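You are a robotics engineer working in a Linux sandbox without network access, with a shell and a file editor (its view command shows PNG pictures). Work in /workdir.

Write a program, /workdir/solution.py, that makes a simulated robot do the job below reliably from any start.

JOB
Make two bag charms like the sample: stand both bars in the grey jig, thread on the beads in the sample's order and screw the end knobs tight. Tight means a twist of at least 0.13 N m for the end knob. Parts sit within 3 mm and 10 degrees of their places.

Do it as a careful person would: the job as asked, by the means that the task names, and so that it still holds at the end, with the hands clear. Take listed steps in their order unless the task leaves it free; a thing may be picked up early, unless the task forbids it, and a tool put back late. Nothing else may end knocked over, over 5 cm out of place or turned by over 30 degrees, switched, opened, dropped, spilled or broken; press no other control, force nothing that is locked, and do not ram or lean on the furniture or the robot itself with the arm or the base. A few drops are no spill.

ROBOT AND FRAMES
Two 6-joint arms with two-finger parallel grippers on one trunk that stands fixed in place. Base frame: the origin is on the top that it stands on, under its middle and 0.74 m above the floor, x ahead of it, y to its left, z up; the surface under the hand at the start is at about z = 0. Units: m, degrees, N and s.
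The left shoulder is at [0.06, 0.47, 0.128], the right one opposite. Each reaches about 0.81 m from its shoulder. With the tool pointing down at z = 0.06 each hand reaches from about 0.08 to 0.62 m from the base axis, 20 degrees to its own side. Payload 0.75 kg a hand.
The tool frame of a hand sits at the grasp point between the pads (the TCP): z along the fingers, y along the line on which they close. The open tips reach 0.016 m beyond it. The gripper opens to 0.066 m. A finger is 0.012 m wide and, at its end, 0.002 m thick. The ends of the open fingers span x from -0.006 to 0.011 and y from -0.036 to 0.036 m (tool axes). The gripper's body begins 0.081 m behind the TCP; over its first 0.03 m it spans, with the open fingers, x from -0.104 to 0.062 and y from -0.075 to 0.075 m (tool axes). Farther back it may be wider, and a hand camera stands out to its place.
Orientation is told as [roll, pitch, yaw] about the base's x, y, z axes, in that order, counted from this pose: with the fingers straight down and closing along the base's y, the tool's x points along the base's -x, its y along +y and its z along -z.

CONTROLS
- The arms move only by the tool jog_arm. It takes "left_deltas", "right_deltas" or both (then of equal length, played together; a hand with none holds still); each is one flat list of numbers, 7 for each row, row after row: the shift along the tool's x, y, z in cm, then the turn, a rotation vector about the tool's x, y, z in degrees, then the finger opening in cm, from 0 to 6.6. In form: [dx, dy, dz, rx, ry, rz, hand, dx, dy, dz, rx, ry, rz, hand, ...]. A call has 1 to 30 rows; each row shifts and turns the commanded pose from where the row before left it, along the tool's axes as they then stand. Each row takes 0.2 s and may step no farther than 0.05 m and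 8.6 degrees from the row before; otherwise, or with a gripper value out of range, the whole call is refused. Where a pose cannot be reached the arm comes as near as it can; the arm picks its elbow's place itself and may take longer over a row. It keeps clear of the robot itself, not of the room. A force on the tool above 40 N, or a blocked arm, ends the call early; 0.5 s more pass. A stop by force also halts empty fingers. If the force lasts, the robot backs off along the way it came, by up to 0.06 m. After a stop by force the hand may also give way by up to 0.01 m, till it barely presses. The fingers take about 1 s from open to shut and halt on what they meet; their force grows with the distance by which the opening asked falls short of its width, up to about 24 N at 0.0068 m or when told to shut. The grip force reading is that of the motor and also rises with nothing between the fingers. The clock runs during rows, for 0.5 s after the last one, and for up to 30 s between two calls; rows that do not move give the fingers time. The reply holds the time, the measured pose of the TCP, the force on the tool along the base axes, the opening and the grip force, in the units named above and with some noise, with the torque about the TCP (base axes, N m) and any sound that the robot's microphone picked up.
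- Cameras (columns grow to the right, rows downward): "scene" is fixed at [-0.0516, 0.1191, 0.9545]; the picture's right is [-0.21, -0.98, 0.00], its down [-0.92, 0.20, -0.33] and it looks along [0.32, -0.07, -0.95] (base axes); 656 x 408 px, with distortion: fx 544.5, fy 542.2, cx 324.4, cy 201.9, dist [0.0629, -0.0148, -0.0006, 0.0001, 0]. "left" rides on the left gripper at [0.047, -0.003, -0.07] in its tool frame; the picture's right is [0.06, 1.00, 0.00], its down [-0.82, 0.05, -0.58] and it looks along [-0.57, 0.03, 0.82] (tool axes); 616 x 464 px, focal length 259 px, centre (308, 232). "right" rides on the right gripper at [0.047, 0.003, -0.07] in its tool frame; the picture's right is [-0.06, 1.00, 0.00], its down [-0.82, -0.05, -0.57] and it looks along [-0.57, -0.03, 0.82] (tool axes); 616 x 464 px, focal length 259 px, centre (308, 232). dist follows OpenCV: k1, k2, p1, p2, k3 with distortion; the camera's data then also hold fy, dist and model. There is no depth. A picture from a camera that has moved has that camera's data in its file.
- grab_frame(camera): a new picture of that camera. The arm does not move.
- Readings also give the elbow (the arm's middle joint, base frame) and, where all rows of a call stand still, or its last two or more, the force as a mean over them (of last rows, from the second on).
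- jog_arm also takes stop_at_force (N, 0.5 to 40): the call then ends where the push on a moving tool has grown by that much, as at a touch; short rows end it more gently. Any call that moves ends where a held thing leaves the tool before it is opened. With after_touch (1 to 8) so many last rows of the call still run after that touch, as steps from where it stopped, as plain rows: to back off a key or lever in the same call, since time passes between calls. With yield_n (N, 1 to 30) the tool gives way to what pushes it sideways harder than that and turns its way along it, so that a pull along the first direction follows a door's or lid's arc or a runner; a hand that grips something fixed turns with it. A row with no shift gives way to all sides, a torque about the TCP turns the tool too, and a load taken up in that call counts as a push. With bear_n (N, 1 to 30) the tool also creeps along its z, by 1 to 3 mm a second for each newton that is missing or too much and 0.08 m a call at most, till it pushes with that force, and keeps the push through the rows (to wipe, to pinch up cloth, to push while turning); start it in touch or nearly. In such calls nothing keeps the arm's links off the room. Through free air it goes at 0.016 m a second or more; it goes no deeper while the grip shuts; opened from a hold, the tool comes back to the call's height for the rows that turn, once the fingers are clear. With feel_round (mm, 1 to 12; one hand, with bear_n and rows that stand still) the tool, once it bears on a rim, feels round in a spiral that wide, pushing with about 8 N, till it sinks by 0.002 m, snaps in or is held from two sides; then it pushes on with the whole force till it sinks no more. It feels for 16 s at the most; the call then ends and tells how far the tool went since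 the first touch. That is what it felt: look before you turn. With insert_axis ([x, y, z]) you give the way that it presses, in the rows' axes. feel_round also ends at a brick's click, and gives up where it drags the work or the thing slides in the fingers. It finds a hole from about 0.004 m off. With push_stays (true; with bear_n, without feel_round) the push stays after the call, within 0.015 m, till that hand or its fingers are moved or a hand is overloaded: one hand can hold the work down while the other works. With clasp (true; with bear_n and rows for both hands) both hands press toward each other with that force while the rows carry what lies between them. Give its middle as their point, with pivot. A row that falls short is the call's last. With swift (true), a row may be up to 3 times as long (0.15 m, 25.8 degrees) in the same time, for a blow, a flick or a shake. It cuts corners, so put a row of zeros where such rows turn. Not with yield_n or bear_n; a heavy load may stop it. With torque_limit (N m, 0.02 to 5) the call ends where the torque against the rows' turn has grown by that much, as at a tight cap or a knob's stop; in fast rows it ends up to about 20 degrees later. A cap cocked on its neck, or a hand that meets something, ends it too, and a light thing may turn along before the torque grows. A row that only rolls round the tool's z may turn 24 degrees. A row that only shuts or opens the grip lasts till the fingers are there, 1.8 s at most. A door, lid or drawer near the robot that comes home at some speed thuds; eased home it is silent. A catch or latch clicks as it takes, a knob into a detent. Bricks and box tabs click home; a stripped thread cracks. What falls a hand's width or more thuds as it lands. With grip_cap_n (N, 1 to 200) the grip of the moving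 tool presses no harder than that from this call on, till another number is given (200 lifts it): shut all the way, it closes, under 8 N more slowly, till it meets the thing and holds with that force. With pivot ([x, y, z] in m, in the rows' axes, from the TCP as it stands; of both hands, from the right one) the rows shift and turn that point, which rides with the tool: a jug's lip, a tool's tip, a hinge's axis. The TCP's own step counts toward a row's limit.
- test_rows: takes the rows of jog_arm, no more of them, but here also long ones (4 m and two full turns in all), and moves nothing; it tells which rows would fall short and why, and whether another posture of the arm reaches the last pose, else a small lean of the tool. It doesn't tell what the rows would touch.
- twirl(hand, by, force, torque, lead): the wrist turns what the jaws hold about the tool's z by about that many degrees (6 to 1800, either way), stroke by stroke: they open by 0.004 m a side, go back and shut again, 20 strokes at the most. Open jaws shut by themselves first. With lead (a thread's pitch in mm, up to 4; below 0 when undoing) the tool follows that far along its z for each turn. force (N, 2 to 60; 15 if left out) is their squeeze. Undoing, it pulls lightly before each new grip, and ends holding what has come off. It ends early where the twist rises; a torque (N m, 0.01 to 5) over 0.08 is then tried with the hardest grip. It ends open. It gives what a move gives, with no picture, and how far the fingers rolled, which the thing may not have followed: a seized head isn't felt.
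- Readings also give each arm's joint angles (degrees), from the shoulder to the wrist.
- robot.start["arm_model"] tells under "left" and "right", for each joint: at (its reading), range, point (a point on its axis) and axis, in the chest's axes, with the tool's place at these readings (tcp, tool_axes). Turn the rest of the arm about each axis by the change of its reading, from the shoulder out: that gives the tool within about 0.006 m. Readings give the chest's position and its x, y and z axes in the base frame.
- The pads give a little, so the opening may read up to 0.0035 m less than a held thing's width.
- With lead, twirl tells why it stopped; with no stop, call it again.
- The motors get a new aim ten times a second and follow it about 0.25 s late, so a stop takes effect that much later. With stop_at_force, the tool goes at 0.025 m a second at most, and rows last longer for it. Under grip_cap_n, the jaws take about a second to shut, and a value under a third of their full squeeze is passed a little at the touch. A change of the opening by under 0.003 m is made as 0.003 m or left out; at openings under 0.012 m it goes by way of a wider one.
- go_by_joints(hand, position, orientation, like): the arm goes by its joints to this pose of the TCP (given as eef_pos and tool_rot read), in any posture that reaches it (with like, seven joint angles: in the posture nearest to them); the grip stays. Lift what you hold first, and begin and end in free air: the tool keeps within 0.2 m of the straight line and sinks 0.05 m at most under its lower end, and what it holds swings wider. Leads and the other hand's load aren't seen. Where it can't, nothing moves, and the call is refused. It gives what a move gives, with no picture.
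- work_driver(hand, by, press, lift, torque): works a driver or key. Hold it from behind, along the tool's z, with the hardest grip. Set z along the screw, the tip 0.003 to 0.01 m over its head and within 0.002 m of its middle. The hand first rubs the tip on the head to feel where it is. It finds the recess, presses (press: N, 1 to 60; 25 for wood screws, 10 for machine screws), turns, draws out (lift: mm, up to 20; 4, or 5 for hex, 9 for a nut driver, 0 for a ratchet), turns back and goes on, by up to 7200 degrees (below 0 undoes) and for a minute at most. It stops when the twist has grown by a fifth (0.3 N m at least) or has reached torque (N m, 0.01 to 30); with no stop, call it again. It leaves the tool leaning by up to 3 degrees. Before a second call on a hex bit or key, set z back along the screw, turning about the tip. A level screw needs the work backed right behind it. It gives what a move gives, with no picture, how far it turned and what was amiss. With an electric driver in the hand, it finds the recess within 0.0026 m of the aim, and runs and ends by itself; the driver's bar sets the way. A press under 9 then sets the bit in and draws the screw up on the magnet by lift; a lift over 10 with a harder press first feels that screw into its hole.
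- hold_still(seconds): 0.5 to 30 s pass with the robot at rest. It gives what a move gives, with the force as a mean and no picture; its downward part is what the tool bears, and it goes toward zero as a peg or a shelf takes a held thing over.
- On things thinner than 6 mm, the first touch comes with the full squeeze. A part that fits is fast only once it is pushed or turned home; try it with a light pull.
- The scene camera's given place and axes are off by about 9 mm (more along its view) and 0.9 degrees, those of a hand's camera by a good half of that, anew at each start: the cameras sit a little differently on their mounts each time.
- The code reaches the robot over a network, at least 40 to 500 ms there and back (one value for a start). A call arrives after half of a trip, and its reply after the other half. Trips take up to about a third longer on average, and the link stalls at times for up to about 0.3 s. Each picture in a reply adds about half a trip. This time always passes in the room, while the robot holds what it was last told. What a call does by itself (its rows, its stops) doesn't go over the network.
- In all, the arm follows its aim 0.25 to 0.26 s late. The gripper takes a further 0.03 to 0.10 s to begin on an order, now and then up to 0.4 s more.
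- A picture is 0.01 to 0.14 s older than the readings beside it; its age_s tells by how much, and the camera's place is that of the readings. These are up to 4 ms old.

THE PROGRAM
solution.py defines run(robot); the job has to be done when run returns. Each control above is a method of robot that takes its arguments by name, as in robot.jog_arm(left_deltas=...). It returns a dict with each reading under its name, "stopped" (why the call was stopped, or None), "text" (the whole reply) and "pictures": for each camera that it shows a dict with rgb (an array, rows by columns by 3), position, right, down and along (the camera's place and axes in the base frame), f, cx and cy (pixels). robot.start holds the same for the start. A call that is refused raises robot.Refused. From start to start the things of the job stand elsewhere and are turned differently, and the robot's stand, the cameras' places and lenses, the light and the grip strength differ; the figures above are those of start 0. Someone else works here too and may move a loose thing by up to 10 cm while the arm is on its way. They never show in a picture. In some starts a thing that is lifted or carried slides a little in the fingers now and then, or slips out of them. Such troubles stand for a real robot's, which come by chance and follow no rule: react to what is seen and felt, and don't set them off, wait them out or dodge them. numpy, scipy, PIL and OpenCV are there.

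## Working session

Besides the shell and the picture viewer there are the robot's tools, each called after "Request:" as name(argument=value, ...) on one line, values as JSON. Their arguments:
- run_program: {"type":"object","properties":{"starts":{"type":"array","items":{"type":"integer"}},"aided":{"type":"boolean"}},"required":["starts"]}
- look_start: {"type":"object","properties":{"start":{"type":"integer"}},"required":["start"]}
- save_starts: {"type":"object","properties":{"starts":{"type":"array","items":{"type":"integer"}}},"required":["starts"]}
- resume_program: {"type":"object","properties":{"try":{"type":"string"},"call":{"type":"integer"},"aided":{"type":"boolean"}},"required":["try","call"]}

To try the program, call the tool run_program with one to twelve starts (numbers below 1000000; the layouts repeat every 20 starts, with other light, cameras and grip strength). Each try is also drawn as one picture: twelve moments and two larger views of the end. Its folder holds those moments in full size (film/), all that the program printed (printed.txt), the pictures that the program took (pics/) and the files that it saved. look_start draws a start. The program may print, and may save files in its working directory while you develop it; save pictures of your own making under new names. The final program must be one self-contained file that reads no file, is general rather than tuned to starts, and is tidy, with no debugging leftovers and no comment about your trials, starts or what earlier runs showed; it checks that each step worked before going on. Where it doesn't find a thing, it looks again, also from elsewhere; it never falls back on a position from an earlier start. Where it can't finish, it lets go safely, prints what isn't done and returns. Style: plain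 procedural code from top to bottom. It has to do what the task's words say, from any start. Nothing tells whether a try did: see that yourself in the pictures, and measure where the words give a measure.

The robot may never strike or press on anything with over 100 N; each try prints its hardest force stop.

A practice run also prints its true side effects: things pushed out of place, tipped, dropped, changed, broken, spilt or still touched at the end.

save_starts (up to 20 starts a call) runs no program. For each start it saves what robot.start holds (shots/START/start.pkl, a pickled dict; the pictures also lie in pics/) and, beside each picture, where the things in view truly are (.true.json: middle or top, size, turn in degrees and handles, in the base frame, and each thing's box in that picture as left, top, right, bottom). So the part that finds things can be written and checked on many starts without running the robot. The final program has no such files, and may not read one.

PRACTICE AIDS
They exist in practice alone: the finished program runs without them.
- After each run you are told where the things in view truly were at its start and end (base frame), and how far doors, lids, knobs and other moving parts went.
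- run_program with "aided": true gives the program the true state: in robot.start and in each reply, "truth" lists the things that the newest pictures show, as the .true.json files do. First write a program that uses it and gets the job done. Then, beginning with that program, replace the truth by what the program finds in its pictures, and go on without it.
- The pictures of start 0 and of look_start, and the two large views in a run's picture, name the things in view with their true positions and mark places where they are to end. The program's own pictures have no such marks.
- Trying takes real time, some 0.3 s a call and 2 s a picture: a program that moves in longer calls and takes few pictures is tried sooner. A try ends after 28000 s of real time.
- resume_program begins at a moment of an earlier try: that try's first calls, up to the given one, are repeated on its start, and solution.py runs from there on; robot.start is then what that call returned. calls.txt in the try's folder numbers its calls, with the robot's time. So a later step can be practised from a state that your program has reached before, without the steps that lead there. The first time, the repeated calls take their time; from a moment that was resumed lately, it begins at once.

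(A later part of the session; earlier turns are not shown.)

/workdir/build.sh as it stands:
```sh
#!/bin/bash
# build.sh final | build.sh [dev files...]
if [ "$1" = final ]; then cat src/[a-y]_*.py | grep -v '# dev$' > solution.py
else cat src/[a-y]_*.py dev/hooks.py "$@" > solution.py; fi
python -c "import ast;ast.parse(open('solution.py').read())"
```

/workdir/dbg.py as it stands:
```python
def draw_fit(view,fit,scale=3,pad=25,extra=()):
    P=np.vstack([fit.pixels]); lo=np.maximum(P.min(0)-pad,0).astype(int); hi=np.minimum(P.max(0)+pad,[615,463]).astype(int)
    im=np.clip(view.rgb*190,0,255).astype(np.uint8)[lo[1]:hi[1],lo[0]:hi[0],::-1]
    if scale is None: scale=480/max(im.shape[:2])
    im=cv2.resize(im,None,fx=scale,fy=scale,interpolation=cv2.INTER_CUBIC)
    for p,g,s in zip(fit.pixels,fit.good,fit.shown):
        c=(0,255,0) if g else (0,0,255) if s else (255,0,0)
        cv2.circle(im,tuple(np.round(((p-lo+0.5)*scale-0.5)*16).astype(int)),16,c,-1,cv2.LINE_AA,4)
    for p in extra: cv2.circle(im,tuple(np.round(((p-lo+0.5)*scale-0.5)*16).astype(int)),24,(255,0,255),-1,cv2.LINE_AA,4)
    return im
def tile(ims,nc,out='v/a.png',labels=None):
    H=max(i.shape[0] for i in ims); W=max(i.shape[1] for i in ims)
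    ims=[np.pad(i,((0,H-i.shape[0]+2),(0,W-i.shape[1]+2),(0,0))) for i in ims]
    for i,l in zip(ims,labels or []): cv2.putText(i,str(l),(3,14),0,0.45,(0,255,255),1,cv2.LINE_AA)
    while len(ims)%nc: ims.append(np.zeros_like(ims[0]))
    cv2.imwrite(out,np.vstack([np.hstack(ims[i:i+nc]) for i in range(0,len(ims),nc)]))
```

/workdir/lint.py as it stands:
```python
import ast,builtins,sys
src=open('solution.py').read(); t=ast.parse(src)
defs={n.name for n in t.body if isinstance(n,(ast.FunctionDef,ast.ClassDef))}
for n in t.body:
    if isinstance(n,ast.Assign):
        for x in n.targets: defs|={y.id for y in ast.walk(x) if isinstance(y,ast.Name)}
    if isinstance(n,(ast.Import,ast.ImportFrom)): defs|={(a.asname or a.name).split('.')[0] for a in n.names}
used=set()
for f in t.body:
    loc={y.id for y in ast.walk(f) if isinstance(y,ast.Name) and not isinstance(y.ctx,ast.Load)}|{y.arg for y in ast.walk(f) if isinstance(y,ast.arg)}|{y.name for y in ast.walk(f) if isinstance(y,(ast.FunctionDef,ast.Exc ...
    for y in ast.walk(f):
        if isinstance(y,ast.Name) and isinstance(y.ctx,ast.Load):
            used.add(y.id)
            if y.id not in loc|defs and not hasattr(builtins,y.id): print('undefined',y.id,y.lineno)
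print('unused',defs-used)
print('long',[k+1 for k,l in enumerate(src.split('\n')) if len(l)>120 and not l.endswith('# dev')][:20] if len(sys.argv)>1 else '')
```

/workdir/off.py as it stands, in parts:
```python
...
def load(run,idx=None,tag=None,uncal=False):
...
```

Request:
resume_program(try="073_start98", call=173, aided=true)

```text
start 98: the program ran to its end; ended at 394 s after 73 calls; force stops 0; side effects: none; picture: runs/075_start98/film.png
truly, at the start (base frame, m): beading jig middle [0.291, -0.018, 0.012], turned -105.0 degrees; charm bar middle [0.308, -0.186, 0.055], turned -78.0 degrees; teal bead middle [0.27, 0.211, 0.011], turned 67.0 degrees; white bead middle [0.237, 0.131, 0.009], turned 67.0 degrees; pink bead middle [0.185, 0.246, 0.012], turned 67.0 degrees; yellow bead middle [0.152, 0.167, 0.009], turned 67.0 degrees; blue bead middle [0.169, 0.206, 0.011], turned 67.0 degrees; charm bar middle [0.319, -0.235, 0.055], turned -78.0 degrees; teal bead middle [0.244, 0.268, 0.011], turned 67.0 degrees; white bead middle [0.211, 0.189, 0.009], turned 67.0 degrees; pink bead middle [0.194, 0.149, 0.012], turned 67.0 degrees; yellow bead middle [0.202, 0.286, 0.009], turned 67.0 degrees; blue bead middle [0.253, 0.171, 0.011], turned 67.0 degrees; end knob middle [0.173, -0.094, 0.008], turned -87.0 degrees; end knob middle [0.036, -0.264, 0.008], turned -16.0 degrees; sample charm middle [0.424, -0.033, 0.075], turned -72.0 degrees
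truly, at the end (base frame, m): beading jig middle [0.291, -0.018, 0.012], turned -105.0 degrees; charm bar middle [0.3, 0.016, 0.057], turned -104.0 degrees; teal bead middle [0.266, 0.214, 0.011], turned 66.0 degrees; white bead middle [0.282, -0.053, 0.052], turned 125.0 degrees; pink bead middle [0.182, 0.251, 0.012], turned 66.0 degrees; yellow bead middle [0.147, 0.173, 0.009], turned 66.0 degrees; blue bead middle [0.164, 0.212, 0.011], turned 66.0 degrees; charm bar middle [0.282, -0.052, 0.057], turned -105.0 degrees; teal bead middle [0.282, -0.053, 0.04], turned 55.0 degrees; white bead middle [0.299, 0.016, 0.038], turned 104.0 degrees; pink bead middle [0.189, 0.154, 0.012], turned 66.0 degrees; yellow bead middle [0.199, 0.291, 0.009], turned 66.0 degrees; blue bead middle [0.248, 0.175, 0.011], turned 66.0 degrees; end knob middle [0.173, -0.094, 0.008], turned -87.0 degrees; end knob middle [0.036, -0.264, 0.008], turned -16.0 degrees; sample charm middle [0.424, -0.033, 0.075], turned -72.0 degrees
[('charm bar', [0.3, 0.016, 0.057], 0), ('white bead', [0.237, 0.131, 0.009], 0), ('charm bar', [0.283, -0.055, 0.057], 4), ('white bead', [0.281, -0.053, 0.106], 55)]
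[('charm bar', [0.3, 0.016, 0.057], 0), ('white bead', [0.237, 0.131, 0.009], 0), ('charm bar', [0.282, -0.052, 0.057], 0), ('white bead', [0.281, -0.05, 0.121], 55)]
[('charm bar', [0.3, 0.016, 0.057], 0), ('white bead', [0.237, 0.131, 0.009], 0), ('charm bar', [0.282, -0.052, 0.057], 0), ('white bead', [0.204, 0.18, 0.009], 0)]
[('charm bar', [0.3, 0.016, 0.057], 0), ('white bead', [0.282, -0.053, 0.052], 0), ('charm bar', [0.282, -0.052, 0.057], 0), ('white bead', [0.2, 0.185, 0.009], 0)]
[('charm bar', [0.3, 0.016, 0.057], 0), ('white bead', [0.282, -0.053, 0.052], 0), ('charm bar', [0.282, -0.052, 0.057], 0), ('white bead', [0.299, 0.016, 0.038], 0)]
0 events; []
```

```bash
cd /workdir && head -30 runs/075_start98/log.txt | cut -c1-190; python - <<'E'
import pickle
with open('runs/075_start98/views.pk','rb') as f:
    while True:
        try: r=pickle.load(f)
        except EOFError: break
        print(r['call'], r['tag'][-40:], [t['centre'] for t in r['truth'] or [] if 'pink' in t['name']])
E
```

```text
[12 312s v2]   chose cost 1.45 room 12 {'yaw': -122, 'lean': 12}
[14 315s v3]    white fit 0.91 c1.00 s0.90 [-0.22  0.13 -1.27] true [237, 131, 9] tilt 0
[14 315s v3]       dz -0.0 size dz -1.3
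[16 318s v4]    white fit 1.00 c1.00 s0.88 [ 0.06 -0.26 -1.36] true [237, 131, 9] tilt 0
[16 318s v4]       dz -1.4 size dz -1.4
[16 318s v4]  grasp miss out/side/up [ 2.29 -0.06 18.26] rot [-0.2 -0.2  0.1] Fz 3.7 w 29.6
[19 321s v5]    white fit 1.00 c1.00 s0.88 [-0.17  0.16 -0.2 ] true [237, 131, 9] tilt 0
[19 321s v5]       dz -1.7 size dz -1.6
[19 321s v5]  grasp miss out/side/up [-0.29  0.83 -0.2 ] rot [ 0.1 -0.2 -0.1] Fz 4.9 w 29.6
[22 324s v6]   held 0.73 c1.00 s0.77 w 15.5 [ 1.22  0.   14.75] [-0.91  0.05 -0.8 ] fit [-0.06  0.1  -1.76 -0.55] true-tool [ -0.  -6. -15.] tilt 7
[26 332s v7]   jig 0.77 n54 [ 0.07 -0.24  0.24 -0.01  0.02  0.09]
[26 332s v7]   held 0.71 c1.00 s0.79 w 15.5 [ 2.28  0.05 15.34] [-0.02 -0.08 -0.02] fit [ 0.53 -0.05 -0.64 -0.86] true-tool [  1.  -7. -15.] tilt 6
[26 332s v7]   tip 0.78 [-0.   0.2  0. ]
[26 332s v7]   AIM [-0.00013, -0.00266, 0.03549] yaw -67
[27 334s v7]  at 19.0 miss out/side/up [-0.31  0.63 -0.28] rot [-0.1  0.2  0.1] Fz 3.3 w 15.5
[28 335s v7]  at 12.0 miss out/side/up [ 0.34 -0.03  2.9 ] rot [ 0.1 -0.   0. ] Fz 3.8 w 15.5
[29 336s v7]  at 8.0 miss out/side/up [-0.24  0.09 -2.02] rot [0.1 0.1 0.1] Fz 1.8 w 15.5
[30 337s v7]  at 2.5 miss out/side/up [ 0.25  0.04 -0.57] rot [ 0.1 -0.1 -0.1] Fz 3.2 w 15.5
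[31 339s v7]  at 0.0 miss out/side/up [-0.45  0.88  0.12] rot [-0.3 -0.1  0. ] Fz 3.9 w 15.5
[32 340s v7]  at -2.5 miss out/side/up [-0.09 -0.71  1.91] rot [ 0.2 -0.2 -0.2] Fz 3.8 w 15.5
[33 341s v7]  at -5.0 miss out/side/up [0.18 0.68 1.28] rot [-0.1 -0.2 -0. ] Fz 5.0 w 15.5
[34 342s v7]  at -8.0 miss out/side/up [-0.4   0.38  0.96] rot [-0.1  0.  -0.1] Fz 3.2 w 15.5
[35 343s v7]  at -12.0 miss out/side/up [0.07 0.25 1.77] rot [-0.1 -0.1 -0. ] Fz 4.2 w 15.5
[36 345s v7]  at -19.0 miss out/side/up [0.41 0.15 0.68] rot [-0.1 -0.1 -0. ] Fz 3.5 w 15.5
[41 350s v8]   jig 0.90 n63 [ 0.42  0.71  0.97 -0.03  0.03 -0.02]
[41 350s v8] THREADED white 1.00
[44 354s v10]   chose cost 0.99 room 9 {'yaw': -109, 'lean': 0}
[46 360s v11]    white fit 0.98 c1.00 s0.92 [ 0.14  0.02 -1.76] true [200, 185, 9] tilt 0
[46 360s v11]       dz 0.0 size dz -1.8
[48 362s v12]    white fit 0.96 c1.00 s0.89 [ 0.07 -0.08 -2.49] true [200, 185, 9] tilt 0
1 _run_code/whites [[0.185, 0.246, 0.012], [0.194, 0.149, 0.012]]
3 _run_code/whites [[0.185, 0.246, 0.012], [0.194, 0.149, 0.012]]
12 _run_code/whites [[0.185, 0.246, 0.012], [0.194, 0.149, 0.012]]
14 thread_bead/load_bar/fetch/pick_up [[0.185, 0.246, 0.012], [0.194, 0.149, 0.012]]
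16 thread_bead/load_bar/fetch/pick_up [[0.185, 0.246, 0.012], [0.194, 0.149, 0.012]]
19 thread_bead/load_bar/fetch/pick_up [[0.185, 0.246, 0.012], [0.194, 0.149, 0.012]]
22 load_bar/fetch/pick_up/close_on [[0.182, 0.251, 0.012], [0.189, 0.154, 0.012]]
26 ead_bead/load_bar/set_on_bar/look_at_bar [[0.182, 0.251, 0.012], [0.189, 0.154, 0.012]]
41 persist/thread_bead/look_at_bar [[0.182, 0.251, 0.012], [0.189, 0.154, 0.012]]
42 _run_code/whites [[0.182, 0.251, 0.012], [0.189, 0.154, 0.012]]
44 load_bar/fetch/search/look_from_above [[0.182, 0.251, 0.012], [0.189, 0.154, 0.012]]
46 thread_bead/load_bar/fetch/pick_up [[0.182, 0.251, 0.012], [0.189, 0.154, 0.012]]
48 thread_bead/load_bar/fetch/pick_up [[0.182, 0.251, 0.012], [0.189, 0.154, 0.012]]
51 thread_bead/load_bar/fetch/pick_up [[0.182, 0.251, 0.012], [0.189, 0.154, 0.012]]
54 load_bar/fetch/pick_up/close_on [[0.182, 0.251, 0.012], [0.189, 0.154, 0.012]]
57 ead_bead/load_bar/set_on_bar/look_at_bar [[0.182, 0.251, 0.012], [0.189, 0.154, 0.012]]
72 persist/thread_bead/look_at_bar [[0.182, 0.251, 0.012], [0.189, 0.154, 0.012]]
73 _run_code/whites [[0.182, 0.251, 0.012], [0.189, 0.154, 0.012]]
```

```bash
cd /workdir && python off.py 075_start98 2 1.0 3 4 5 6 && echo done
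```

```text
done
```

View /workdir/v/a.png

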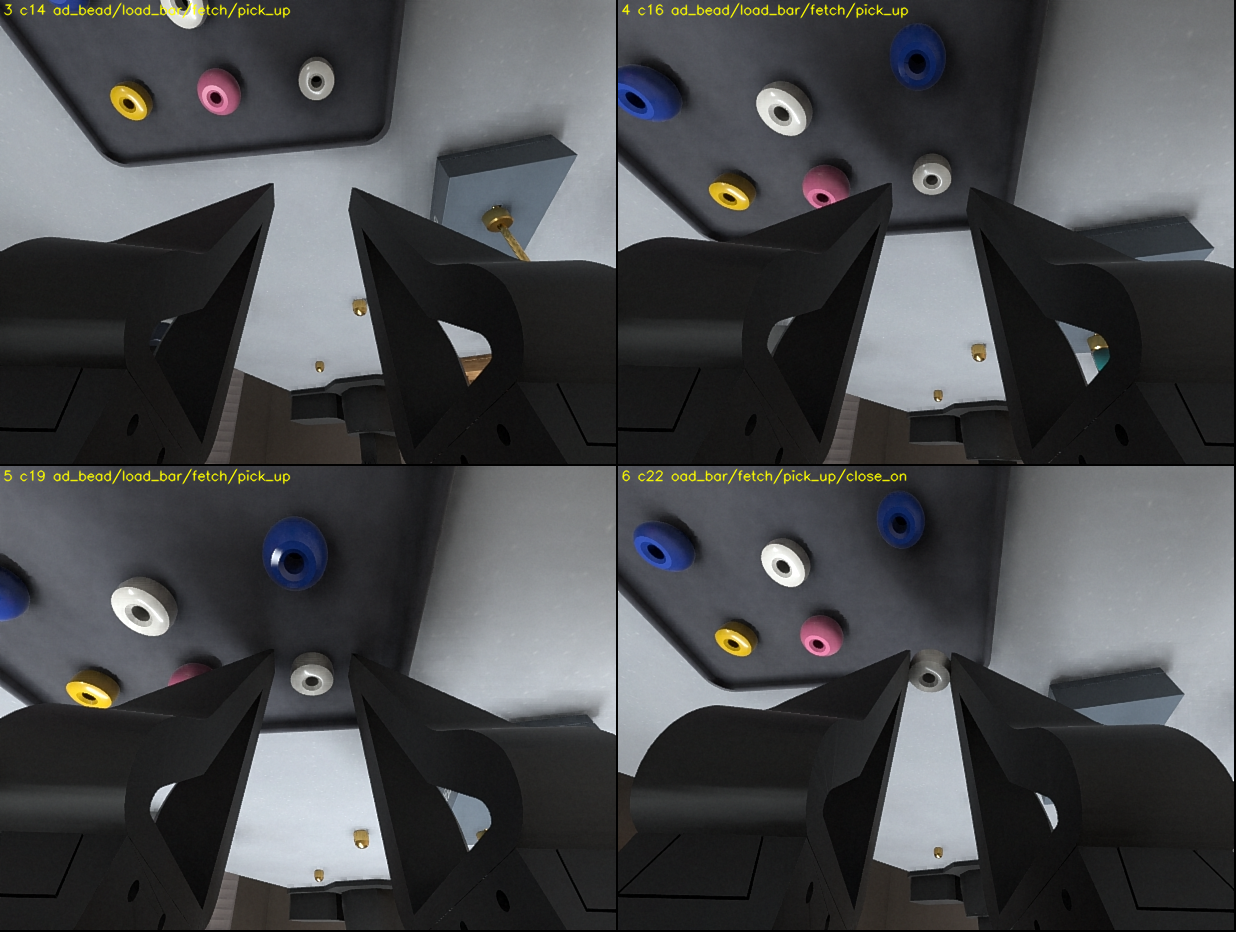

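```bash
cd /workdir && ./build.sh final && python lint.py 1; wc -l solution.py; grep -n -E 'say\(|rep\(|DEV|Proxy|open\(|pickle|truth' solution.py; cp solution.py final_v1.py
```

```text
unused {'run'}
long []
1779 solution.py
```

Request:
run_program(starts=[100,101,102,103,104,105,106,107,108,109,110,111])

```text
start 100: the program ran to its end; ended at 1523 s after 1050 calls; force stops 0; side effects: none; picture: runs/076_start100/film.png
truly, at the start (base frame, m): beading jig middle [0.217, -0.044, 0.012], turned 161.0 degrees; charm bar middle [0.18, -0.156, 0.055], turned -86.0 degrees; teal bead middle [0.38, 0.209, 0.011], turned 89.0 degrees; white bead middle [0.379, 0.123, 0.009], turned 89.0 degrees; pink bead middle [0.288, 0.21, 0.012], turned 89.0 degrees; yellow bead middle [0.287, 0.124, 0.009], turned 89.0 degrees; blue bead middle [0.288, 0.167, 0.011], turned 89.0 degrees; charm bar middle [0.184, -0.206, 0.055], turned -86.0 degrees; teal bead middle [0.335, 0.253, 0.011], turned 89.0 degrees; white bead middle [0.334, 0.167, 0.009], turned 89.0 degrees; pink bead middle [0.333, 0.124, 0.012], turned 89.0 degrees; yellow bead middle [0.289, 0.253, 0.009], turned 89.0 degrees; blue bead middle [0.38, 0.166, 0.011], turned 89.0 degrees; end knob middle [0.334, -0.214, 0.008], turned 105.0 degrees; end knob middle [0.401, -0.242, 0.008], turned 149.0 degrees; sample charm middle [0.431, -0.127, 0.075], turned -122.0 degrees
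truly, at the end (base frame, m): beading jig middle [0.217, -0.044, 0.012], turned 161.0 degrees; charm bar middle [0.25, -0.055, 0.057], turned 158.0 degrees; teal bead middle [0.184, -0.032, 0.04], turned 51.0 degrees; white bead middle [0.25, -0.055, 0.052], turned 111.0 degrees; pink bead middle [0.25, -0.055, 0.065], turned 50.0 degrees; yellow bead middle [0.185, -0.032, 0.078], turned 44.0 degrees; blue bead middle [0.25, -0.055, 0.089], turned 42.0 degrees; charm bar middle [0.184, -0.032, 0.057], turned 159.0 degrees; teal bead middle [0.25, -0.055, 0.04], turned 84.0 degrees; white bead middle [0.184, -0.032, 0.052], turned 89.0 degrees; pink bead middle [0.185, -0.032, 0.065], turned 29.0 degrees; yellow bead middle [0.25, -0.055, 0.078], turned 34.0 degrees; blue bead middle [0.185, -0.032, 0.089], turned 7.0 degrees; end knob middle [0.25, -0.055, 0.104], turned -1.0 degrees; end knob middle [0.184, -0.032, 0.104], turned -143.0 degrees; rack side middle [0.312, -0.455, 0.085], turned -90.0 degrees
Charm 1 is done.
Charm 2 is done.

start 101: the program ran to its end; ended at 1064 s after 820 calls; force stops 0; side effects: none; picture: runs/076_start101/film.png
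truly, at the start (base frame, m): beading jig middle [0.311, -0.051, 0.012], turned 178.0 degrees; charm bar middle [0.219, -0.149, 0.055], turned -65.0 degrees; teal bead middle [0.263, 0.232, 0.011], turned 97.0 degrees; white bead middle [0.273, 0.146, 0.009], turned 97.0 degrees; pink bead middle [0.172, 0.221, 0.012], turned 97.0 degrees; yellow bead middle [0.182, 0.136, 0.009], turned 97.0 degrees; blue bead middle [0.177, 0.179, 0.011], turned 97.0 degrees; charm bar middle [0.241, -0.194, 0.055], turned -65.0 degrees; teal bead middle [0.213, 0.269, 0.011], turned 97.0 degrees; white bead middle [0.223, 0.184, 0.009], turned 97.0 degrees; pink bead middle [0.228, 0.141, 0.012], turned 97.0 degrees; yellow bead middle [0.167, 0.264, 0.009], turned 97.0 degrees; blue bead middle [0.268, 0.189, 0.011], turned 97.0 degrees; end knob middle [0.213, -0.08, 0.008], turned 91.0 degrees; end knob middle [0.373, -0.252, 0.008], turned -156.0 degrees; bar holder middle [0.23, -0.172, 0.011], turned -65.0 degrees
truly, at the end (base frame, m): beading jig middle [0.311, -0.051, 0.012], turned 178.0 degrees; charm bar middle [0.346, -0.052, 0.057], turned 175.0 degrees; teal bead middle [0.275, -0.049, 0.04], turned 73.0 degrees; white bead middle [0.346, -0.053, 0.052], turned 132.0 degrees; pink bead middle [0.346, -0.053, 0.065], turned 55.0 degrees; yellow bead middle [0.275, -0.049, 0.078], turned 78.0 degrees; blue bead middle [0.346, -0.053, 0.089], turned 54.0 degrees; charm bar middle [0.276, -0.05, 0.057], turned 176.0 degrees; teal bead middle [0.346, -0.052, 0.04], turned 118.0 degrees; white bead middle [0.275, -0.05, 0.052], turned 68.0 degrees; pink bead middle [0.276, -0.049, 0.065], turned 3.0 degrees; yellow bead middle [0.345, -0.052, 0.078], turned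 85.0 degrees; blue bead middle [0.276, -0.049, 0.089], turned 61.0 degrees; end knob middle [0.276, -0.05, 0.104], turned 93.0 degrees; end knob middle [0.346, -0.052, 0.104], turned -173.0 degrees; rack side middle [0.312, -0.455, 0.085], turned -90.0 degrees
Charm 1 is done.
Charm 2 is done.

start 102: the program ran to its end; ended at 1355 s after 834 calls; force stops 0; side effects: none; picture: runs/076_start102/film.png
truly, at the start (base frame, m): beading jig middle [0.211, -0.025, 0.012], turned -49.0 degrees; charm bar middle [0.339, -0.173, 0.055], turned -84.0 degrees; teal bead middle [0.367, 0.215, 0.011], turned 102.0 degrees; white bead middle [0.385, 0.131, 0.009], turned 102.0 degrees; pink bead middle [0.277, 0.196, 0.012], turned 102.0 degrees; yellow bead middle [0.295, 0.112, 0.009], turned 102.0 degrees; blue bead middle [0.286, 0.154, 0.011], turned 102.0 degrees; charm bar middle [0.344, -0.222, 0.055], turned -84.0 degrees; teal bead middle [0.313, 0.248, 0.011], turned 102.0 degrees; white bead middle [0.331, 0.164, 0.009], turned 102.0 degrees; pink bead middle [0.34, 0.121, 0.012], turned 102.0 degrees; yellow bead middle [0.268, 0.238, 0.009], turned 102.0 degrees; blue bead middle [0.376, 0.173, 0.011], turned 102.0 degrees; end knob middle [0.264, -0.144, 0.008], turned -127.0 degrees; end knob middle [0.371, -0.3, 0.008], turned 155.0 degrees; sample charm middle [0.352, -0.071, 0.075], turned -90.0 degrees
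truly, at the end (base frame, m): beading jig middle [0.211, -0.025, 0.012], turned -49.0 degrees; charm bar middle [0.234, -0.051, 0.057], turned -52.0 degrees; teal bead middle [0.188, 0.002, 0.04], turned 66.0 degrees; white bead middle [0.234, -0.051, 0.052], turned 119.0 degrees; pink bead middle [0.234, -0.051, 0.065], turned 62.0 degrees; yellow bead middle [0.188, 0.002, 0.078], turned 65.0 degrees; blue bead middle [0.234, -0.051, 0.089], turned 55.0 degrees; charm bar middle [0.188, 0.002, 0.057], turned 128.0 degrees; teal bead middle [0.233, -0.051, 0.04], turned 99.0 degrees; white bead middle [0.188, 0.002, 0.052], turned 90.0 degrees; pink bead middle [0.187, 0.002, 0.065], turned 35.0 degrees; yellow bead middle [0.234, -0.051, 0.078], turned 67.0 degrees; blue bead middle [0.188, 0.003, 0.089], turned 50.0 degrees; end knob middle [0.234, -0.051, 0.104], turned -83.0 degrees; end knob middle [0.188, 0.002, 0.104], turned -104.0 degrees; rack side middle [0.312, -0.455, 0.085], turned -90.0 degrees
Charm 1 is done.
Charm 2 is done.

start 103: the program ran to its end; ended at 1316 s after 834 calls; force stops 0; side effects: none; picture: runs/076_start103/film.png
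truly, at the start (base frame, m): beading jig middle [0.248, -0.03, 0.012], turned -56.0 degrees; charm bar middle [0.226, -0.153, 0.055], turned -96.0 degrees; teal bead middle [0.279, 0.228, 0.011], turned 88.0 degrees; white bead middle [0.277, 0.142, 0.009], turned 88.0 degrees; pink bead middle [0.187, 0.231, 0.012], turned 88.0 degrees; yellow bead middle [0.185, 0.145, 0.009], turned 88.0 degrees; blue bead middle [0.186, 0.188, 0.011], turned 88.0 degrees; charm bar middle [0.221, -0.203, 0.055], turned -96.0 degrees; teal bead middle [0.234, 0.272, 0.011], turned 88.0 degrees; white bead middle [0.232, 0.186, 0.009], turned 88.0 degrees; pink bead middle [0.231, 0.143, 0.012], turned 88.0 degrees; yellow bead middle [0.188, 0.273, 0.009], turned 88.0 degrees; blue bead middle [0.278, 0.185, 0.011], turned 88.0 degrees; end knob middle [0.368, -0.206, 0.008], turned 91.0 degrees; end knob middle [0.255, -0.31, 0.008], turned -125.0 degrees; sample charm middle [0.477, -0.057, 0.075], turned -87.0 degrees
truly, at the end (base frame, m): beading jig middle [0.248, -0.03, 0.012], turned -56.0 degrees; charm bar middle [0.228, -0.001, 0.057], turned -59.0 degrees; teal bead middle [0.228, -0.001, 0.04], turned 93.0 degrees; white bead middle [0.268, -0.058, 0.052], turned 88.0 degrees; pink bead middle [0.267, -0.059, 0.065], turned 61.0 degrees; yellow bead middle [0.228, -0.001, 0.078], turned 71.0 degrees; blue bead middle [0.268, -0.059, 0.089], turned 50.0 degrees; charm bar middle [0.267, -0.059, 0.057], turned -59.0 degrees; teal bead middle [0.268, -0.058, 0.04], turned 90.0 degrees; white bead middle [0.228, -0.001, 0.052], turned 114.0 degrees; pink bead middle [0.228, -0.001, 0.065], turned 65.0 degrees; yellow bead middle [0.268, -0.059, 0.078], turned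 58.0 degrees; blue bead middle [0.228, -0.001, 0.089], turned 52.0 degrees; end knob middle [0.267, -0.059, 0.104], turned 54.0 degrees; end knob middle [0.228, -0.001, 0.104], turned -52.0 degrees; rack side middle [0.312, -0.455, 0.085], turned -90.0 degrees
Charm 1 is done.
Charm 2 is done.

start 104: the program ran to its end; ended at 1021 s after 774 calls; force stops 0; side effects: none; picture: runs/076_start104/film.png
truly, at the start (base frame, m): beading jig middle [0.187, -0.056, 0.012], turned -33.0 degrees; charm bar middle [0.338, -0.198, 0.055], turned -63.0 degrees; teal bead middle [0.277, 0.157, 0.011], turned 90.0 degrees; white bead middle [0.277, 0.071, 0.009], turned 90.0 degrees; pink bead middle [0.185, 0.157, 0.012], turned 90.0 degrees; yellow bead middle [0.185, 0.071, 0.009], turned 90.0 degrees; blue bead middle [0.185, 0.114, 0.011], turned 90.0 degrees; charm bar middle [0.361, -0.243, 0.055], turned -63.0 degrees; teal bead middle [0.231, 0.2, 0.011], turned 90.0 degrees; white bead middle [0.231, 0.114, 0.009], turned 90.0 degrees; pink bead middle [0.231, 0.071, 0.012], turned 90.0 degrees; yellow bead middle [0.185, 0.2, 0.009], turned 90.0 degrees; blue bead middle [0.277, 0.114, 0.011], turned 90.0 degrees; end knob middle [0.325, -0.111, 0.008], turned 163.0 degrees; end knob middle [0.189, -0.261, 0.008], turned -113.0 degrees; sample charm middle [0.436, -0.052, 0.075], turned -99.0 degrees
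truly, at the end (base frame, m): beading jig middle [0.187, -0.056, 0.012], turned -34.0 degrees; charm bar middle [0.158, -0.036, 0.057], turned -36.0 degrees; teal bead middle [0.157, -0.036, 0.04], turned 72.0 degrees; white bead middle [0.216, -0.075, 0.052], turned 120.0 degrees; pink bead middle [0.216, -0.075, 0.065], turned 60.0 degrees; yellow bead middle [0.158, -0.037, 0.078], turned 7.0 degrees; blue bead middle [0.216, -0.075, 0.089], turned 53.0 degrees; charm bar middle [0.216, -0.075, 0.057], turned -36.0 degrees; teal bead middle [0.216, -0.075, 0.04], turned 74.0 degrees; white bead middle [0.158, -0.037, 0.052], turned 110.0 degrees; pink bead middle [0.157, -0.036, 0.065], turned 27.0 degrees; yellow bead middle [0.216, -0.075, 0.078], turned 64.0 degrees; blue bead middle [0.157, -0.036, 0.089], turned 45.0 degrees; end knob middle [0.158, -0.036, 0.104], turned 91.0 degrees; end knob middle [0.216, -0.075, 0.104], turned -153.0 degrees; rack side middle [0.312, -0.455, 0.085], turned -90.0 degrees
Charm 1 is done.
Charm 2 is done.

start 105: the program ran to its end; ended at 1159 s after 790 calls; force stops 0; side effects: none; picture: runs/076_start105/film.png
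truly, at the start (base frame, m): beading jig middle [0.159, -0.07, 0.012], turned -74.0 degrees; charm bar middle [0.27, -0.13, 0.055], turned -108.0 degrees; teal bead middle [0.307, 0.183, 0.011], turned 105.0 degrees; white bead middle [0.33, 0.1, 0.009], turned 105.0 degrees; pink bead middle [0.219, 0.158, 0.012], turned 105.0 degrees; yellow bead middle [0.241, 0.075, 0.009], turned 105.0 degrees; blue bead middle [0.23, 0.117, 0.011], turned 105.0 degrees; charm bar middle [0.255, -0.178, 0.055], turned -108.0 degrees; teal bead middle [0.252, 0.212, 0.011], turned 105.0 degrees; white bead middle [0.274, 0.129, 0.009], turned 105.0 degrees; pink bead middle [0.286, 0.088, 0.012], turned 105.0 degrees; yellow bead middle [0.207, 0.2, 0.009], turned 105.0 degrees; blue bead middle [0.319, 0.141, 0.011], turned 105.0 degrees; end knob middle [0.456, -0.053, 0.008], turned 30.0 degrees; end knob middle [0.391, -0.187, 0.008], turned -110.0 degrees; sample charm middle [0.385, -0.046, 0.075], turned -81.0 degrees
truly, at the end (base frame, m): beading jig middle [0.159, -0.07, 0.012], turned -74.0 degrees; charm bar middle [0.149, -0.036, 0.057], turned -76.0 degrees; teal bead middle [0.15, -0.036, 0.04], turned 70.0 degrees; white bead middle [0.149, -0.036, 0.052], turned 64.0 degrees; pink bead middle [0.149, -0.037, 0.065], turned 84.0 degrees; yellow bead middle [0.169, -0.104, 0.078], turned 72.0 degrees; blue bead middle [0.149, -0.037, 0.089], turned 73.0 degrees; charm bar middle [0.169, -0.103, 0.057], turned -76.0 degrees; teal bead middle [0.169, -0.104, 0.04], turned 87.0 degrees; white bead middle [0.169, -0.104, 0.052], turned 67.0 degrees; pink bead middle [0.169, -0.104, 0.065], turned 36.0 degrees; yellow bead middle [0.149, -0.037, 0.078],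 turned 63.0 degrees; blue bead middle [0.169, -0.104, 0.089], turned 58.0 degrees; end knob middle [0.149, -0.036, 0.104], turned 70.0 degrees; end knob middle [0.169, -0.103, 0.104], turned -111.0 degrees; rack side middle [0.312, -0.455, 0.085], turned -90.0 degrees
Charm 1 is done.
Charm 2 is done.

start 106: the program ran to its end; ended at 1402 s after 822 calls; force stops 0; side effects: none; picture: runs/076_start106/film.png
truly, at the start (base frame, m): beading jig middle [0.2, -0.014, 0.012], turned 117.0 degrees; charm bar middle [0.166, -0.137, 0.055], turned -99.0 degrees; teal bead middle [0.436, 0.14, 0.011], turned 76.0 degrees; white bead middle [0.416, 0.056, 0.009], turned 76.0 degrees; pink bead middle [0.346, 0.162, 0.012], turned 76.0 degrees; yellow bead middle [0.326, 0.078, 0.009], turned 76.0 degrees; blue bead middle [0.336, 0.12, 0.011], turned 76.0 degrees; charm bar middle [0.158, -0.186, 0.055], turned -99.0 degrees; teal bead middle [0.401, 0.193, 0.011], turned 76.0 degrees; white bead middle [0.381, 0.109, 0.009], turned 76.0 degrees; pink bead middle [0.371, 0.067, 0.012], turned 76.0 degrees; yellow bead middle [0.357, 0.203, 0.009], turned 76.0 degrees; blue bead middle [0.426, 0.098, 0.011], turned 76.0 degrees; end knob middle [0.39, -0.151, 0.008], turned 60.0 degrees; end knob middle [0.287, -0.186, 0.008], turned -125.0 degrees; red bead middle [0.391, 0.151, 0.012], turned 76.0 degrees
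truly, at the end (base frame, m): beading jig middle [0.2, -0.014, 0.012], turned 117.0 degrees; charm bar middle [0.184, 0.017, 0.057], turned -65.0 degrees; teal bead middle [0.216, -0.045, 0.04], turned 73.0 degrees; white bead middle [0.184, 0.018, 0.052], turned -115.0 degrees; pink bead middle [0.184, 0.018, 0.065], turned 58.0 degrees; yellow bead middle [0.216, -0.045, 0.078], turned 69.0 degrees; blue bead middle [0.216, -0.045, 0.089], turned 51.0 degrees; charm bar middle [0.216, -0.045, 0.057], turned -65.0 degrees; teal bead middle [0.184, 0.018, 0.04], turned 96.0 degrees; white bead middle [0.216, -0.044, 0.052], turned 127.0 degrees; pink bead middle [0.216, -0.044, 0.065], turned 37.0 degrees; yellow bead middle [0.183, 0.018, 0.078], turned 28.0 degrees; blue bead middle [0.184, 0.018, 0.089], turned 53.0 degrees; end knob middle [0.184, 0.017, 0.104], turned 90.0 degrees; end knob middle [0.216, -0.045, 0.104], turned -155.0 degrees; rack side middle [0.312, -0.455, 0.085], turned -90.0 degrees
Trying again, as a white bead sits askew in the fingers.
Charm 1 is done.
Charm 2 is done.

start 107: the program ran to its end; ended at 1185 s after 834 calls; force stops 0; side effects: none; picture: runs/076_start107/film.png
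truly, at the start (base frame, m): beading jig middle [0.2, 0.037, 0.012], turned 148.0 degrees; charm bar middle [0.236, -0.155, 0.055], turned -116.0 degrees; teal bead middle [0.385, 0.258, 0.011], turned 98.0 degrees; white bead middle [0.398, 0.173, 0.009], turned 98.0 degrees; pink bead middle [0.294, 0.244, 0.012], turned 98.0 degrees; yellow bead middle [0.307, 0.159, 0.009], turned 98.0 degrees; blue bead middle [0.301, 0.202, 0.011], turned 98.0 degrees; charm bar middle [0.214, -0.2, 0.055], turned -116.0 degrees; teal bead middle [0.333, 0.293, 0.011], turned 98.0 degrees; white bead middle [0.346, 0.208, 0.009], turned 98.0 degrees; pink bead middle [0.352, 0.166, 0.012], turned 98.0 degrees; yellow bead middle [0.288, 0.287, 0.009], turned 98.0 degrees; blue bead middle [0.392, 0.215, 0.011], turned 98.0 degrees; end knob middle [0.268, -0.066, 0.008], turned 105.0 degrees; end knob middle [0.116, -0.108, 0.008], turned 2.0 degrees; sample charm middle [0.394, -0.043, 0.075], turned -55.0 degrees
truly, at the end (base frame, m): beading jig middle [0.2, 0.037, 0.012], turned 148.0 degrees; charm bar middle [0.17, 0.055, 0.057], turned -34.0 degrees; teal bead middle [0.17, 0.056, 0.04], turned 43.0 degrees; white bead middle [0.229, 0.018, 0.052], turned 56.0 degrees; pink bead middle [0.17, 0.055, 0.065], turned 130.0 degrees; yellow bead middle [0.229, 0.019, 0.078], turned 53.0 degrees; blue bead middle [0.17, 0.055, 0.089], turned 58.0 degrees; charm bar middle [0.23, 0.019, 0.057], turned -34.0 degrees; teal bead middle [0.23, 0.019, 0.04], turned 76.0 degrees; white bead middle [0.171, 0.055, 0.052], turned 95.0 degrees; pink bead middle [0.23, 0.019, 0.065], turned 58.0 degrees; yellow bead middle [0.171, 0.056, 0.078], turned 52.0 degrees; blue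 bead middle [0.229, 0.019, 0.089], turned 31.0 degrees; end knob middle [0.17, 0.055, 0.104], turned 119.0 degrees; end knob middle [0.23, 0.019, 0.104], turned -65.0 degrees; rack side middle [0.262, -0.405, 0.085], turned -90.0 degrees
Charm 1 is done.
Charm 2 is done.

start 108: the program ran to its end; ended at 1176 s after 767 calls; force stops 0; side effects: none; picture: runs/076_start108/film.png
truly, at the start (base frame, m): beading jig middle [0.177, -0.043, 0.012], turned -37.0 degrees; charm bar middle [0.204, -0.192, 0.055], turned -59.0 degrees; teal bead middle [0.382, 0.19, 0.011], turned 83.0 degrees; white bead middle [0.372, 0.104, 0.009], turned 83.0 degrees; pink bead middle [0.291, 0.2, 0.012], turned 83.0 degrees; yellow bead middle [0.281, 0.115, 0.009], turned 83.0 degrees; blue bead middle [0.286, 0.158, 0.011], turned 83.0 degrees; charm bar middle [0.23, -0.235, 0.055], turned -59.0 degrees; teal bead middle [0.342, 0.238, 0.011], turned 83.0 degrees; white bead middle [0.332, 0.152, 0.009], turned 83.0 degrees; pink bead middle [0.327, 0.11, 0.012], turned 83.0 degrees; yellow bead middle [0.296, 0.243, 0.009], turned 83.0 degrees; blue bead middle [0.377, 0.147, 0.011], turned 83.0 degrees; end knob middle [0.305, -0.096, 0.008], turned 77.0 degrees; end knob middle [0.403, -0.153, 0.008], turned 100.0 degrees; sample charm middle [0.38, -0.031, 0.075], turned -67.0 degrees
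truly, at the end (base frame, m): beading jig middle [0.177, -0.043, 0.012], turned -37.0 degrees; charm bar middle [0.149, -0.021, 0.057], turned -39.0 degrees; teal bead middle [0.149, -0.021, 0.04], turned 102.0 degrees; white bead middle [0.149, -0.022, 0.052], turned -80.0 degrees; pink bead middle [0.15, -0.022, 0.065], turned 120.0 degrees; yellow bead middle [0.205, -0.064, 0.078], turned 49.0 degrees; blue bead middle [0.205, -0.064, 0.089], turned 52.0 degrees; charm bar middle [0.205, -0.064, 0.057], turned -38.0 degrees; teal bead middle [0.205, -0.064, 0.04], turned 56.0 degrees; white bead middle [0.205, -0.064, 0.052], turned 77.0 degrees; pink bead middle [0.205, -0.064, 0.065], turned 33.0 degrees; yellow bead middle [0.15, -0.022, 0.078], turned 31.0 degrees; blue bead middle [0.149, -0.022, 0.089], turned 29.0 degrees; end knob middle [0.149, -0.021, 0.104], turned 159.0 degrees; end knob middle [0.205, -0.064, 0.104], turned 104.0 degrees; rack side middle [0.312, -0.455, 0.085], turned -90.0 degrees
Charm 1 is done.
Charm 2 is done.

start 109: the program ran to its end; ended at 1341 s after 826 calls; force stops 0; side effects: none; picture: runs/076_start109/film.png
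truly, at the start (base frame, m): beading jig middle [0.315, -0.049, 0.012], turned -152.0 degrees; charm bar middle [0.192, -0.084, 0.055], turned -95.0 degrees; teal bead middle [0.381, 0.187, 0.011], turned 99.0 degrees; white bead middle [0.395, 0.103, 0.009], turned 99.0 degrees; pink bead middle [0.29, 0.172, 0.012], turned 99.0 degrees; yellow bead middle [0.304, 0.087, 0.009], turned 99.0 degrees; blue bead middle [0.297, 0.13, 0.011], turned 99.0 degrees; charm bar middle [0.188, -0.134, 0.055], turned -95.0 degrees; teal bead middle [0.328, 0.222, 0.011], turned 99.0 degrees; white bead middle [0.343, 0.137, 0.009], turned 99.0 degrees; pink bead middle [0.35, 0.095, 0.012], turned 99.0 degrees; yellow bead middle [0.283, 0.215, 0.009], turned 99.0 degrees; blue bead middle [0.388, 0.145, 0.011], turned 99.0 degrees; end knob middle [0.253, -0.221, 0.008], turned 64.0 degrees; end knob middle [0.341, -0.147, 0.008], turned -3.0 degrees; sample charm middle [0.481, -0.034, 0.075], turned -108.0 degrees
truly, at the end (base frame, m): beading jig middle [0.315, -0.049, 0.012], turned -152.0 degrees; charm bar middle [0.346, -0.033, 0.057], turned -154.0 degrees; teal bead middle [0.346, -0.033, 0.04], turned 133.0 degrees; white bead middle [0.284, -0.066, 0.052], turned 114.0 degrees; pink bead middle [0.284, -0.065, 0.065], turned 62.0 degrees; yellow bead middle [0.346, -0.033, 0.078], turned 79.0 degrees; blue bead middle [0.284, -0.066, 0.089], turned 66.0 degrees; charm bar middle [0.284, -0.065, 0.057], turned -155.0 degrees; teal bead middle [0.284, -0.065, 0.04], turned 93.0 degrees; white bead middle [0.346, -0.033, 0.052], turned 115.0 degrees; pink bead middle [0.346, -0.032, 0.065], turned 50.0 degrees; yellow bead middle [0.284, -0.065, 0.078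], turned 62.0 degrees; blue bead middle [0.346, -0.032, 0.089], turned 64.0 degrees; end knob middle [0.284, -0.065, 0.104], turned 3.0 degrees; end knob middle [0.346, -0.033, 0.104], turned -25.0 degrees; rack side middle [0.312, -0.455, 0.085], turned -90.0 degrees
Charm 1 is done.
Charm 2 is done.

start 110: the program ran to its end; ended at 1237 s after 996 calls; force stops 0; side effects: none; picture: runs/076_start110/film.png
truly, at the start (base frame, m): beading jig middle [0.175, -0.042, 0.012], turned -76.0 degrees; charm bar middle [0.192, -0.162, 0.055], turned -79.0 degrees; teal bead middle [0.219, 0.236, 0.011], turned 95.0 degrees; white bead middle [0.226, 0.151, 0.009], turned 95.0 degrees; pink bead middle [0.127, 0.228, 0.012], turned 95.0 degrees; yellow bead middle [0.135, 0.143, 0.009], turned 95.0 degrees; blue bead middle [0.131, 0.186, 0.011], turned 95.0 degrees; charm bar middle [0.201, -0.211, 0.055], turned -79.0 degrees; teal bead middle [0.17, 0.275, 0.011], turned 95.0 degrees; white bead middle [0.177, 0.19, 0.009], turned 95.0 degrees; pink bead middle [0.181, 0.147, 0.012], turned 95.0 degrees; yellow bead middle [0.124, 0.271, 0.009], turned 95.0 degrees; blue bead middle [0.223, 0.193, 0.011], turned 95.0 degrees; end knob middle [0.278, -0.16, 0.008], turned 114.0 degrees; end knob middle [0.281, -0.218, 0.008], turned 6.0 degrees; rack side middle [0.262, -0.455, 0.085], turned -90.0 degrees
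truly, at the end (base frame, m): beading jig middle [0.175, -0.042, 0.012], turned -76.0 degrees; charm bar middle [0.167, -0.008, 0.057], turned -78.0 degrees; teal bead middle [0.167, -0.008, 0.04], turned 62.0 degrees; white bead middle [0.183, -0.076, 0.052], turned 104.0 degrees; pink bead middle [0.167, -0.008, 0.065], turned 43.0 degrees; yellow bead middle [0.183, -0.077, 0.078], turned 45.0 degrees; blue bead middle [0.183, -0.077, 0.089], turned 71.0 degrees; charm bar middle [0.184, -0.076, 0.057], turned -78.0 degrees; teal bead middle [0.183, -0.077, 0.04], turned 111.0 degrees; white bead middle [0.167, -0.008, 0.052], turned 101.0 degrees; pink bead middle [0.183, -0.077, 0.065], turned 82.0 degrees; yellow bead middle [0.167, -0.008, 0.078], turned 63.0 degrees; blue bead middle [0.166, -0.008, 0.089], turned 59.0 degrees; end knob middle [0.167, -0.008, 0.104], turned 162.0 degrees; end knob middle [0.184, -0.076, 0.104], turned -28.0 degrees; rack side middle [0.262, -0.455, 0.085], turned -90.0 degrees
Charm 1 is done.
Charm 2 is done.

start 111: the program ran to its end; ended at 1104 s after 917 calls; force stops 0; side effects: none; picture: runs/076_start111/film.png
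truly, at the start (base frame, m): beading jig middle [0.233, 0.047, 0.012], turned -34.0 degrees; charm bar middle [0.215, -0.09, 0.055], turned -74.0 degrees; teal bead middle [0.331, 0.303, 0.011], turned 80.0 degrees; white bead middle [0.316, 0.218, 0.009], turned 80.0 degrees; pink bead middle [0.241, 0.319, 0.012], turned 80.0 degrees; yellow bead middle [0.226, 0.235, 0.009], turned 80.0 degrees; blue bead middle [0.233, 0.277, 0.011], turned 80.0 degrees; charm bar middle [0.228, -0.138, 0.055], turned -74.0 degrees; teal bead middle [0.294, 0.354, 0.011], turned 80.0 degrees; white bead middle [0.279, 0.269, 0.009], turned 80.0 degrees; pink bead middle [0.271, 0.227, 0.012], turned 80.0 degrees; yellow bead middle [0.248, 0.362, 0.009], turned 80.0 degrees; blue bead middle [0.324, 0.261, 0.011], turned 80.0 degrees; end knob middle [0.362, 0.05, 0.008], turned 63.0 degrees; end knob middle [0.299, -0.194, 0.008], turned 66.0 degrees; rack side middle [0.312, -0.425, 0.085], turned -90.0 degrees
truly, at the end (base frame, m): beading jig middle [0.233, 0.047, 0.012], turned -34.0 degrees; charm bar middle [0.262, 0.028, 0.057], turned -37.0 degrees; teal bead middle [0.262, 0.028, 0.04], turned 79.0 degrees; white bead middle [0.262, 0.027, 0.052], turned 68.0 degrees; pink bead middle [0.204, 0.066, 0.065], turned -48.0 degrees; yellow bead middle [0.262, 0.027, 0.078], turned 71.0 degrees; blue bead middle [0.204, 0.066, 0.089], turned 32.0 degrees; charm bar middle [0.204, 0.066, 0.057], turned -37.0 degrees; teal bead middle [0.204, 0.067, 0.04], turned 96.0 degrees; white bead middle [0.204, 0.066, 0.052], turned 33.0 degrees; pink bead middle [0.262, 0.027, 0.065], turned 73.0 degrees; yellow bead middle [0.204, 0.066, 0.078], turned 6.0 degrees; blue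 bead middle [0.262, 0.027, 0.089], turned 36.0 degrees; end knob middle [0.262, 0.028, 0.104], turned -2.0 degrees; end knob middle [0.204, 0.066, 0.104], turned -105.0 degrees; rack side middle [0.312, -0.425, 0.085], turned -90.0 degrees
Charm 1 is done.
Charm 2 is done.
```

View /workdir/runs/076_start106/film.png

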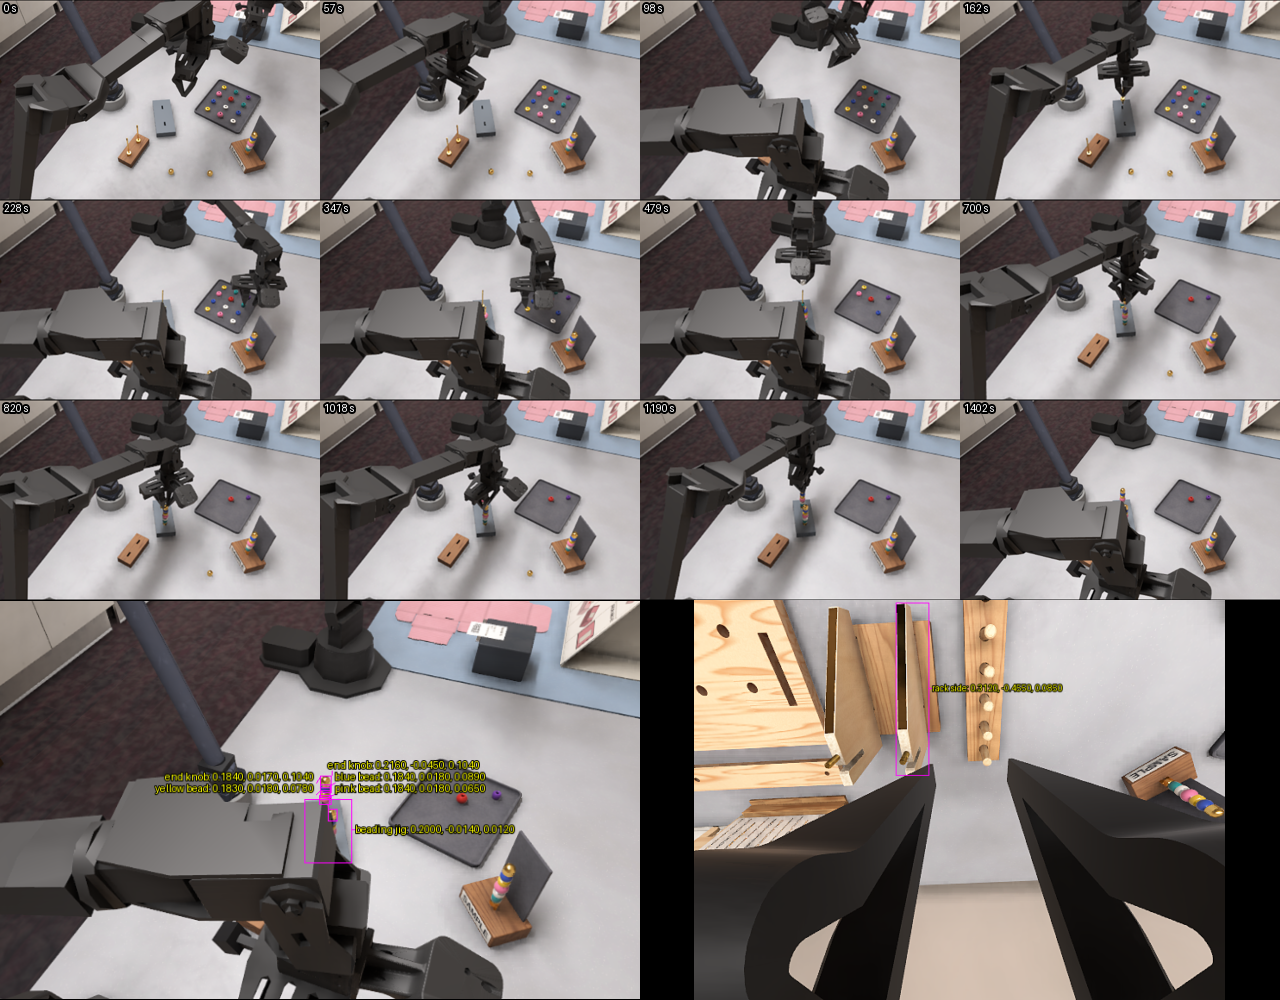

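```bash
cd /workdir && grep -l twirl dev/*.py; ls dev; ls runs/076_start100; cat runs/076_start100/printed.txt; ls *.md *.txt 2>/dev/null; grep -h TIGHTENED runs/073*/log.txt
```

```text
dev/e11.py
e1.py
e10.py
e11.py
e12.py
e13.py
e14.py
e15.py
e16.py
e17.py
e2.py
e20.py
e21.py
e22.py
e23.py
e24.py
e25.py
e26.py
e27.py
e28.py
e29.py
e3.py
e30.py
e31.py
e4.py
e5.py
e6.py
e7.py
e8.py
e9.py
hooks.py
p.py
calls.txt
film
film.png
pics
printed.txt
solution.py
Charm 1 is done.
Charm 2 is done.
[569 830s v104] TIGHTENED not, turned 2450 [19, 20, 11, 9, 8, 3]
[687 1023s v104] TIGHTENED turned 2936 [6, 9, 14, 13, 15, 11, 8, 9, 13]
[876 1342s v111] TIGHTENED turned 2507 [14, 15, 15, 14, 6, 9, 13]
[572 694s v106] TIGHTENED not, turned 2447 [20, 22, 16, 9, 9, 6]
[688 867s v106] TIGHTENED turned 2868 [12, 9, 10, 8, 13, 17, 9, 3, 14]
[889 1170s v113] TIGHTENED turned 2570 [12, 7, 12, 9, 10, 13, 12, 14]
[596 782s v106] TIGHTENED turned 2503 [18, 14, 15, 14, 16, 14, 16]
[672 884s v113] TIGHTENED not, turned 562 [2, 1, -2]
[818 1118s v113] TIGHTENED turned 2507 [16, 20, 19, 15, 17, 16, 25]
[487 602s v107] TIGHTENED not, turned 342 [3, 6, 3]
[634 858s v107] TIGHTENED turned 2493 [14, 16, 17, 20, 17, 22, 13]
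[833 1178s v115] TIGHTENED turned 2506 [19, 20, 21, 14, 19, 21, 23]
[609 782s v105] TIGHTENED turned 2593 [15, 16, 16, 10, 5, 12, 9, 12, 14]
[797 1070s v113] TIGHTENED turned 2510 [7, 11, 15, 10, 9, 21, 20]
[612 894s v113] TIGHTENED turned 2532 [19, 20, 22, 10, 12, 12, 15]
[805 1221s v121] TIGHTENED turned 2492 [20, 21, 23, 20, 10, 11, 14]
[618 766s v107] TIGHTENED turned 2556 [17, 5, 19, 17, 19, 9, 11, 20]
[803 1052s v114] TIGHTENED turned 2507 [12, 21, 12, 12, 10, 14, 19]
```

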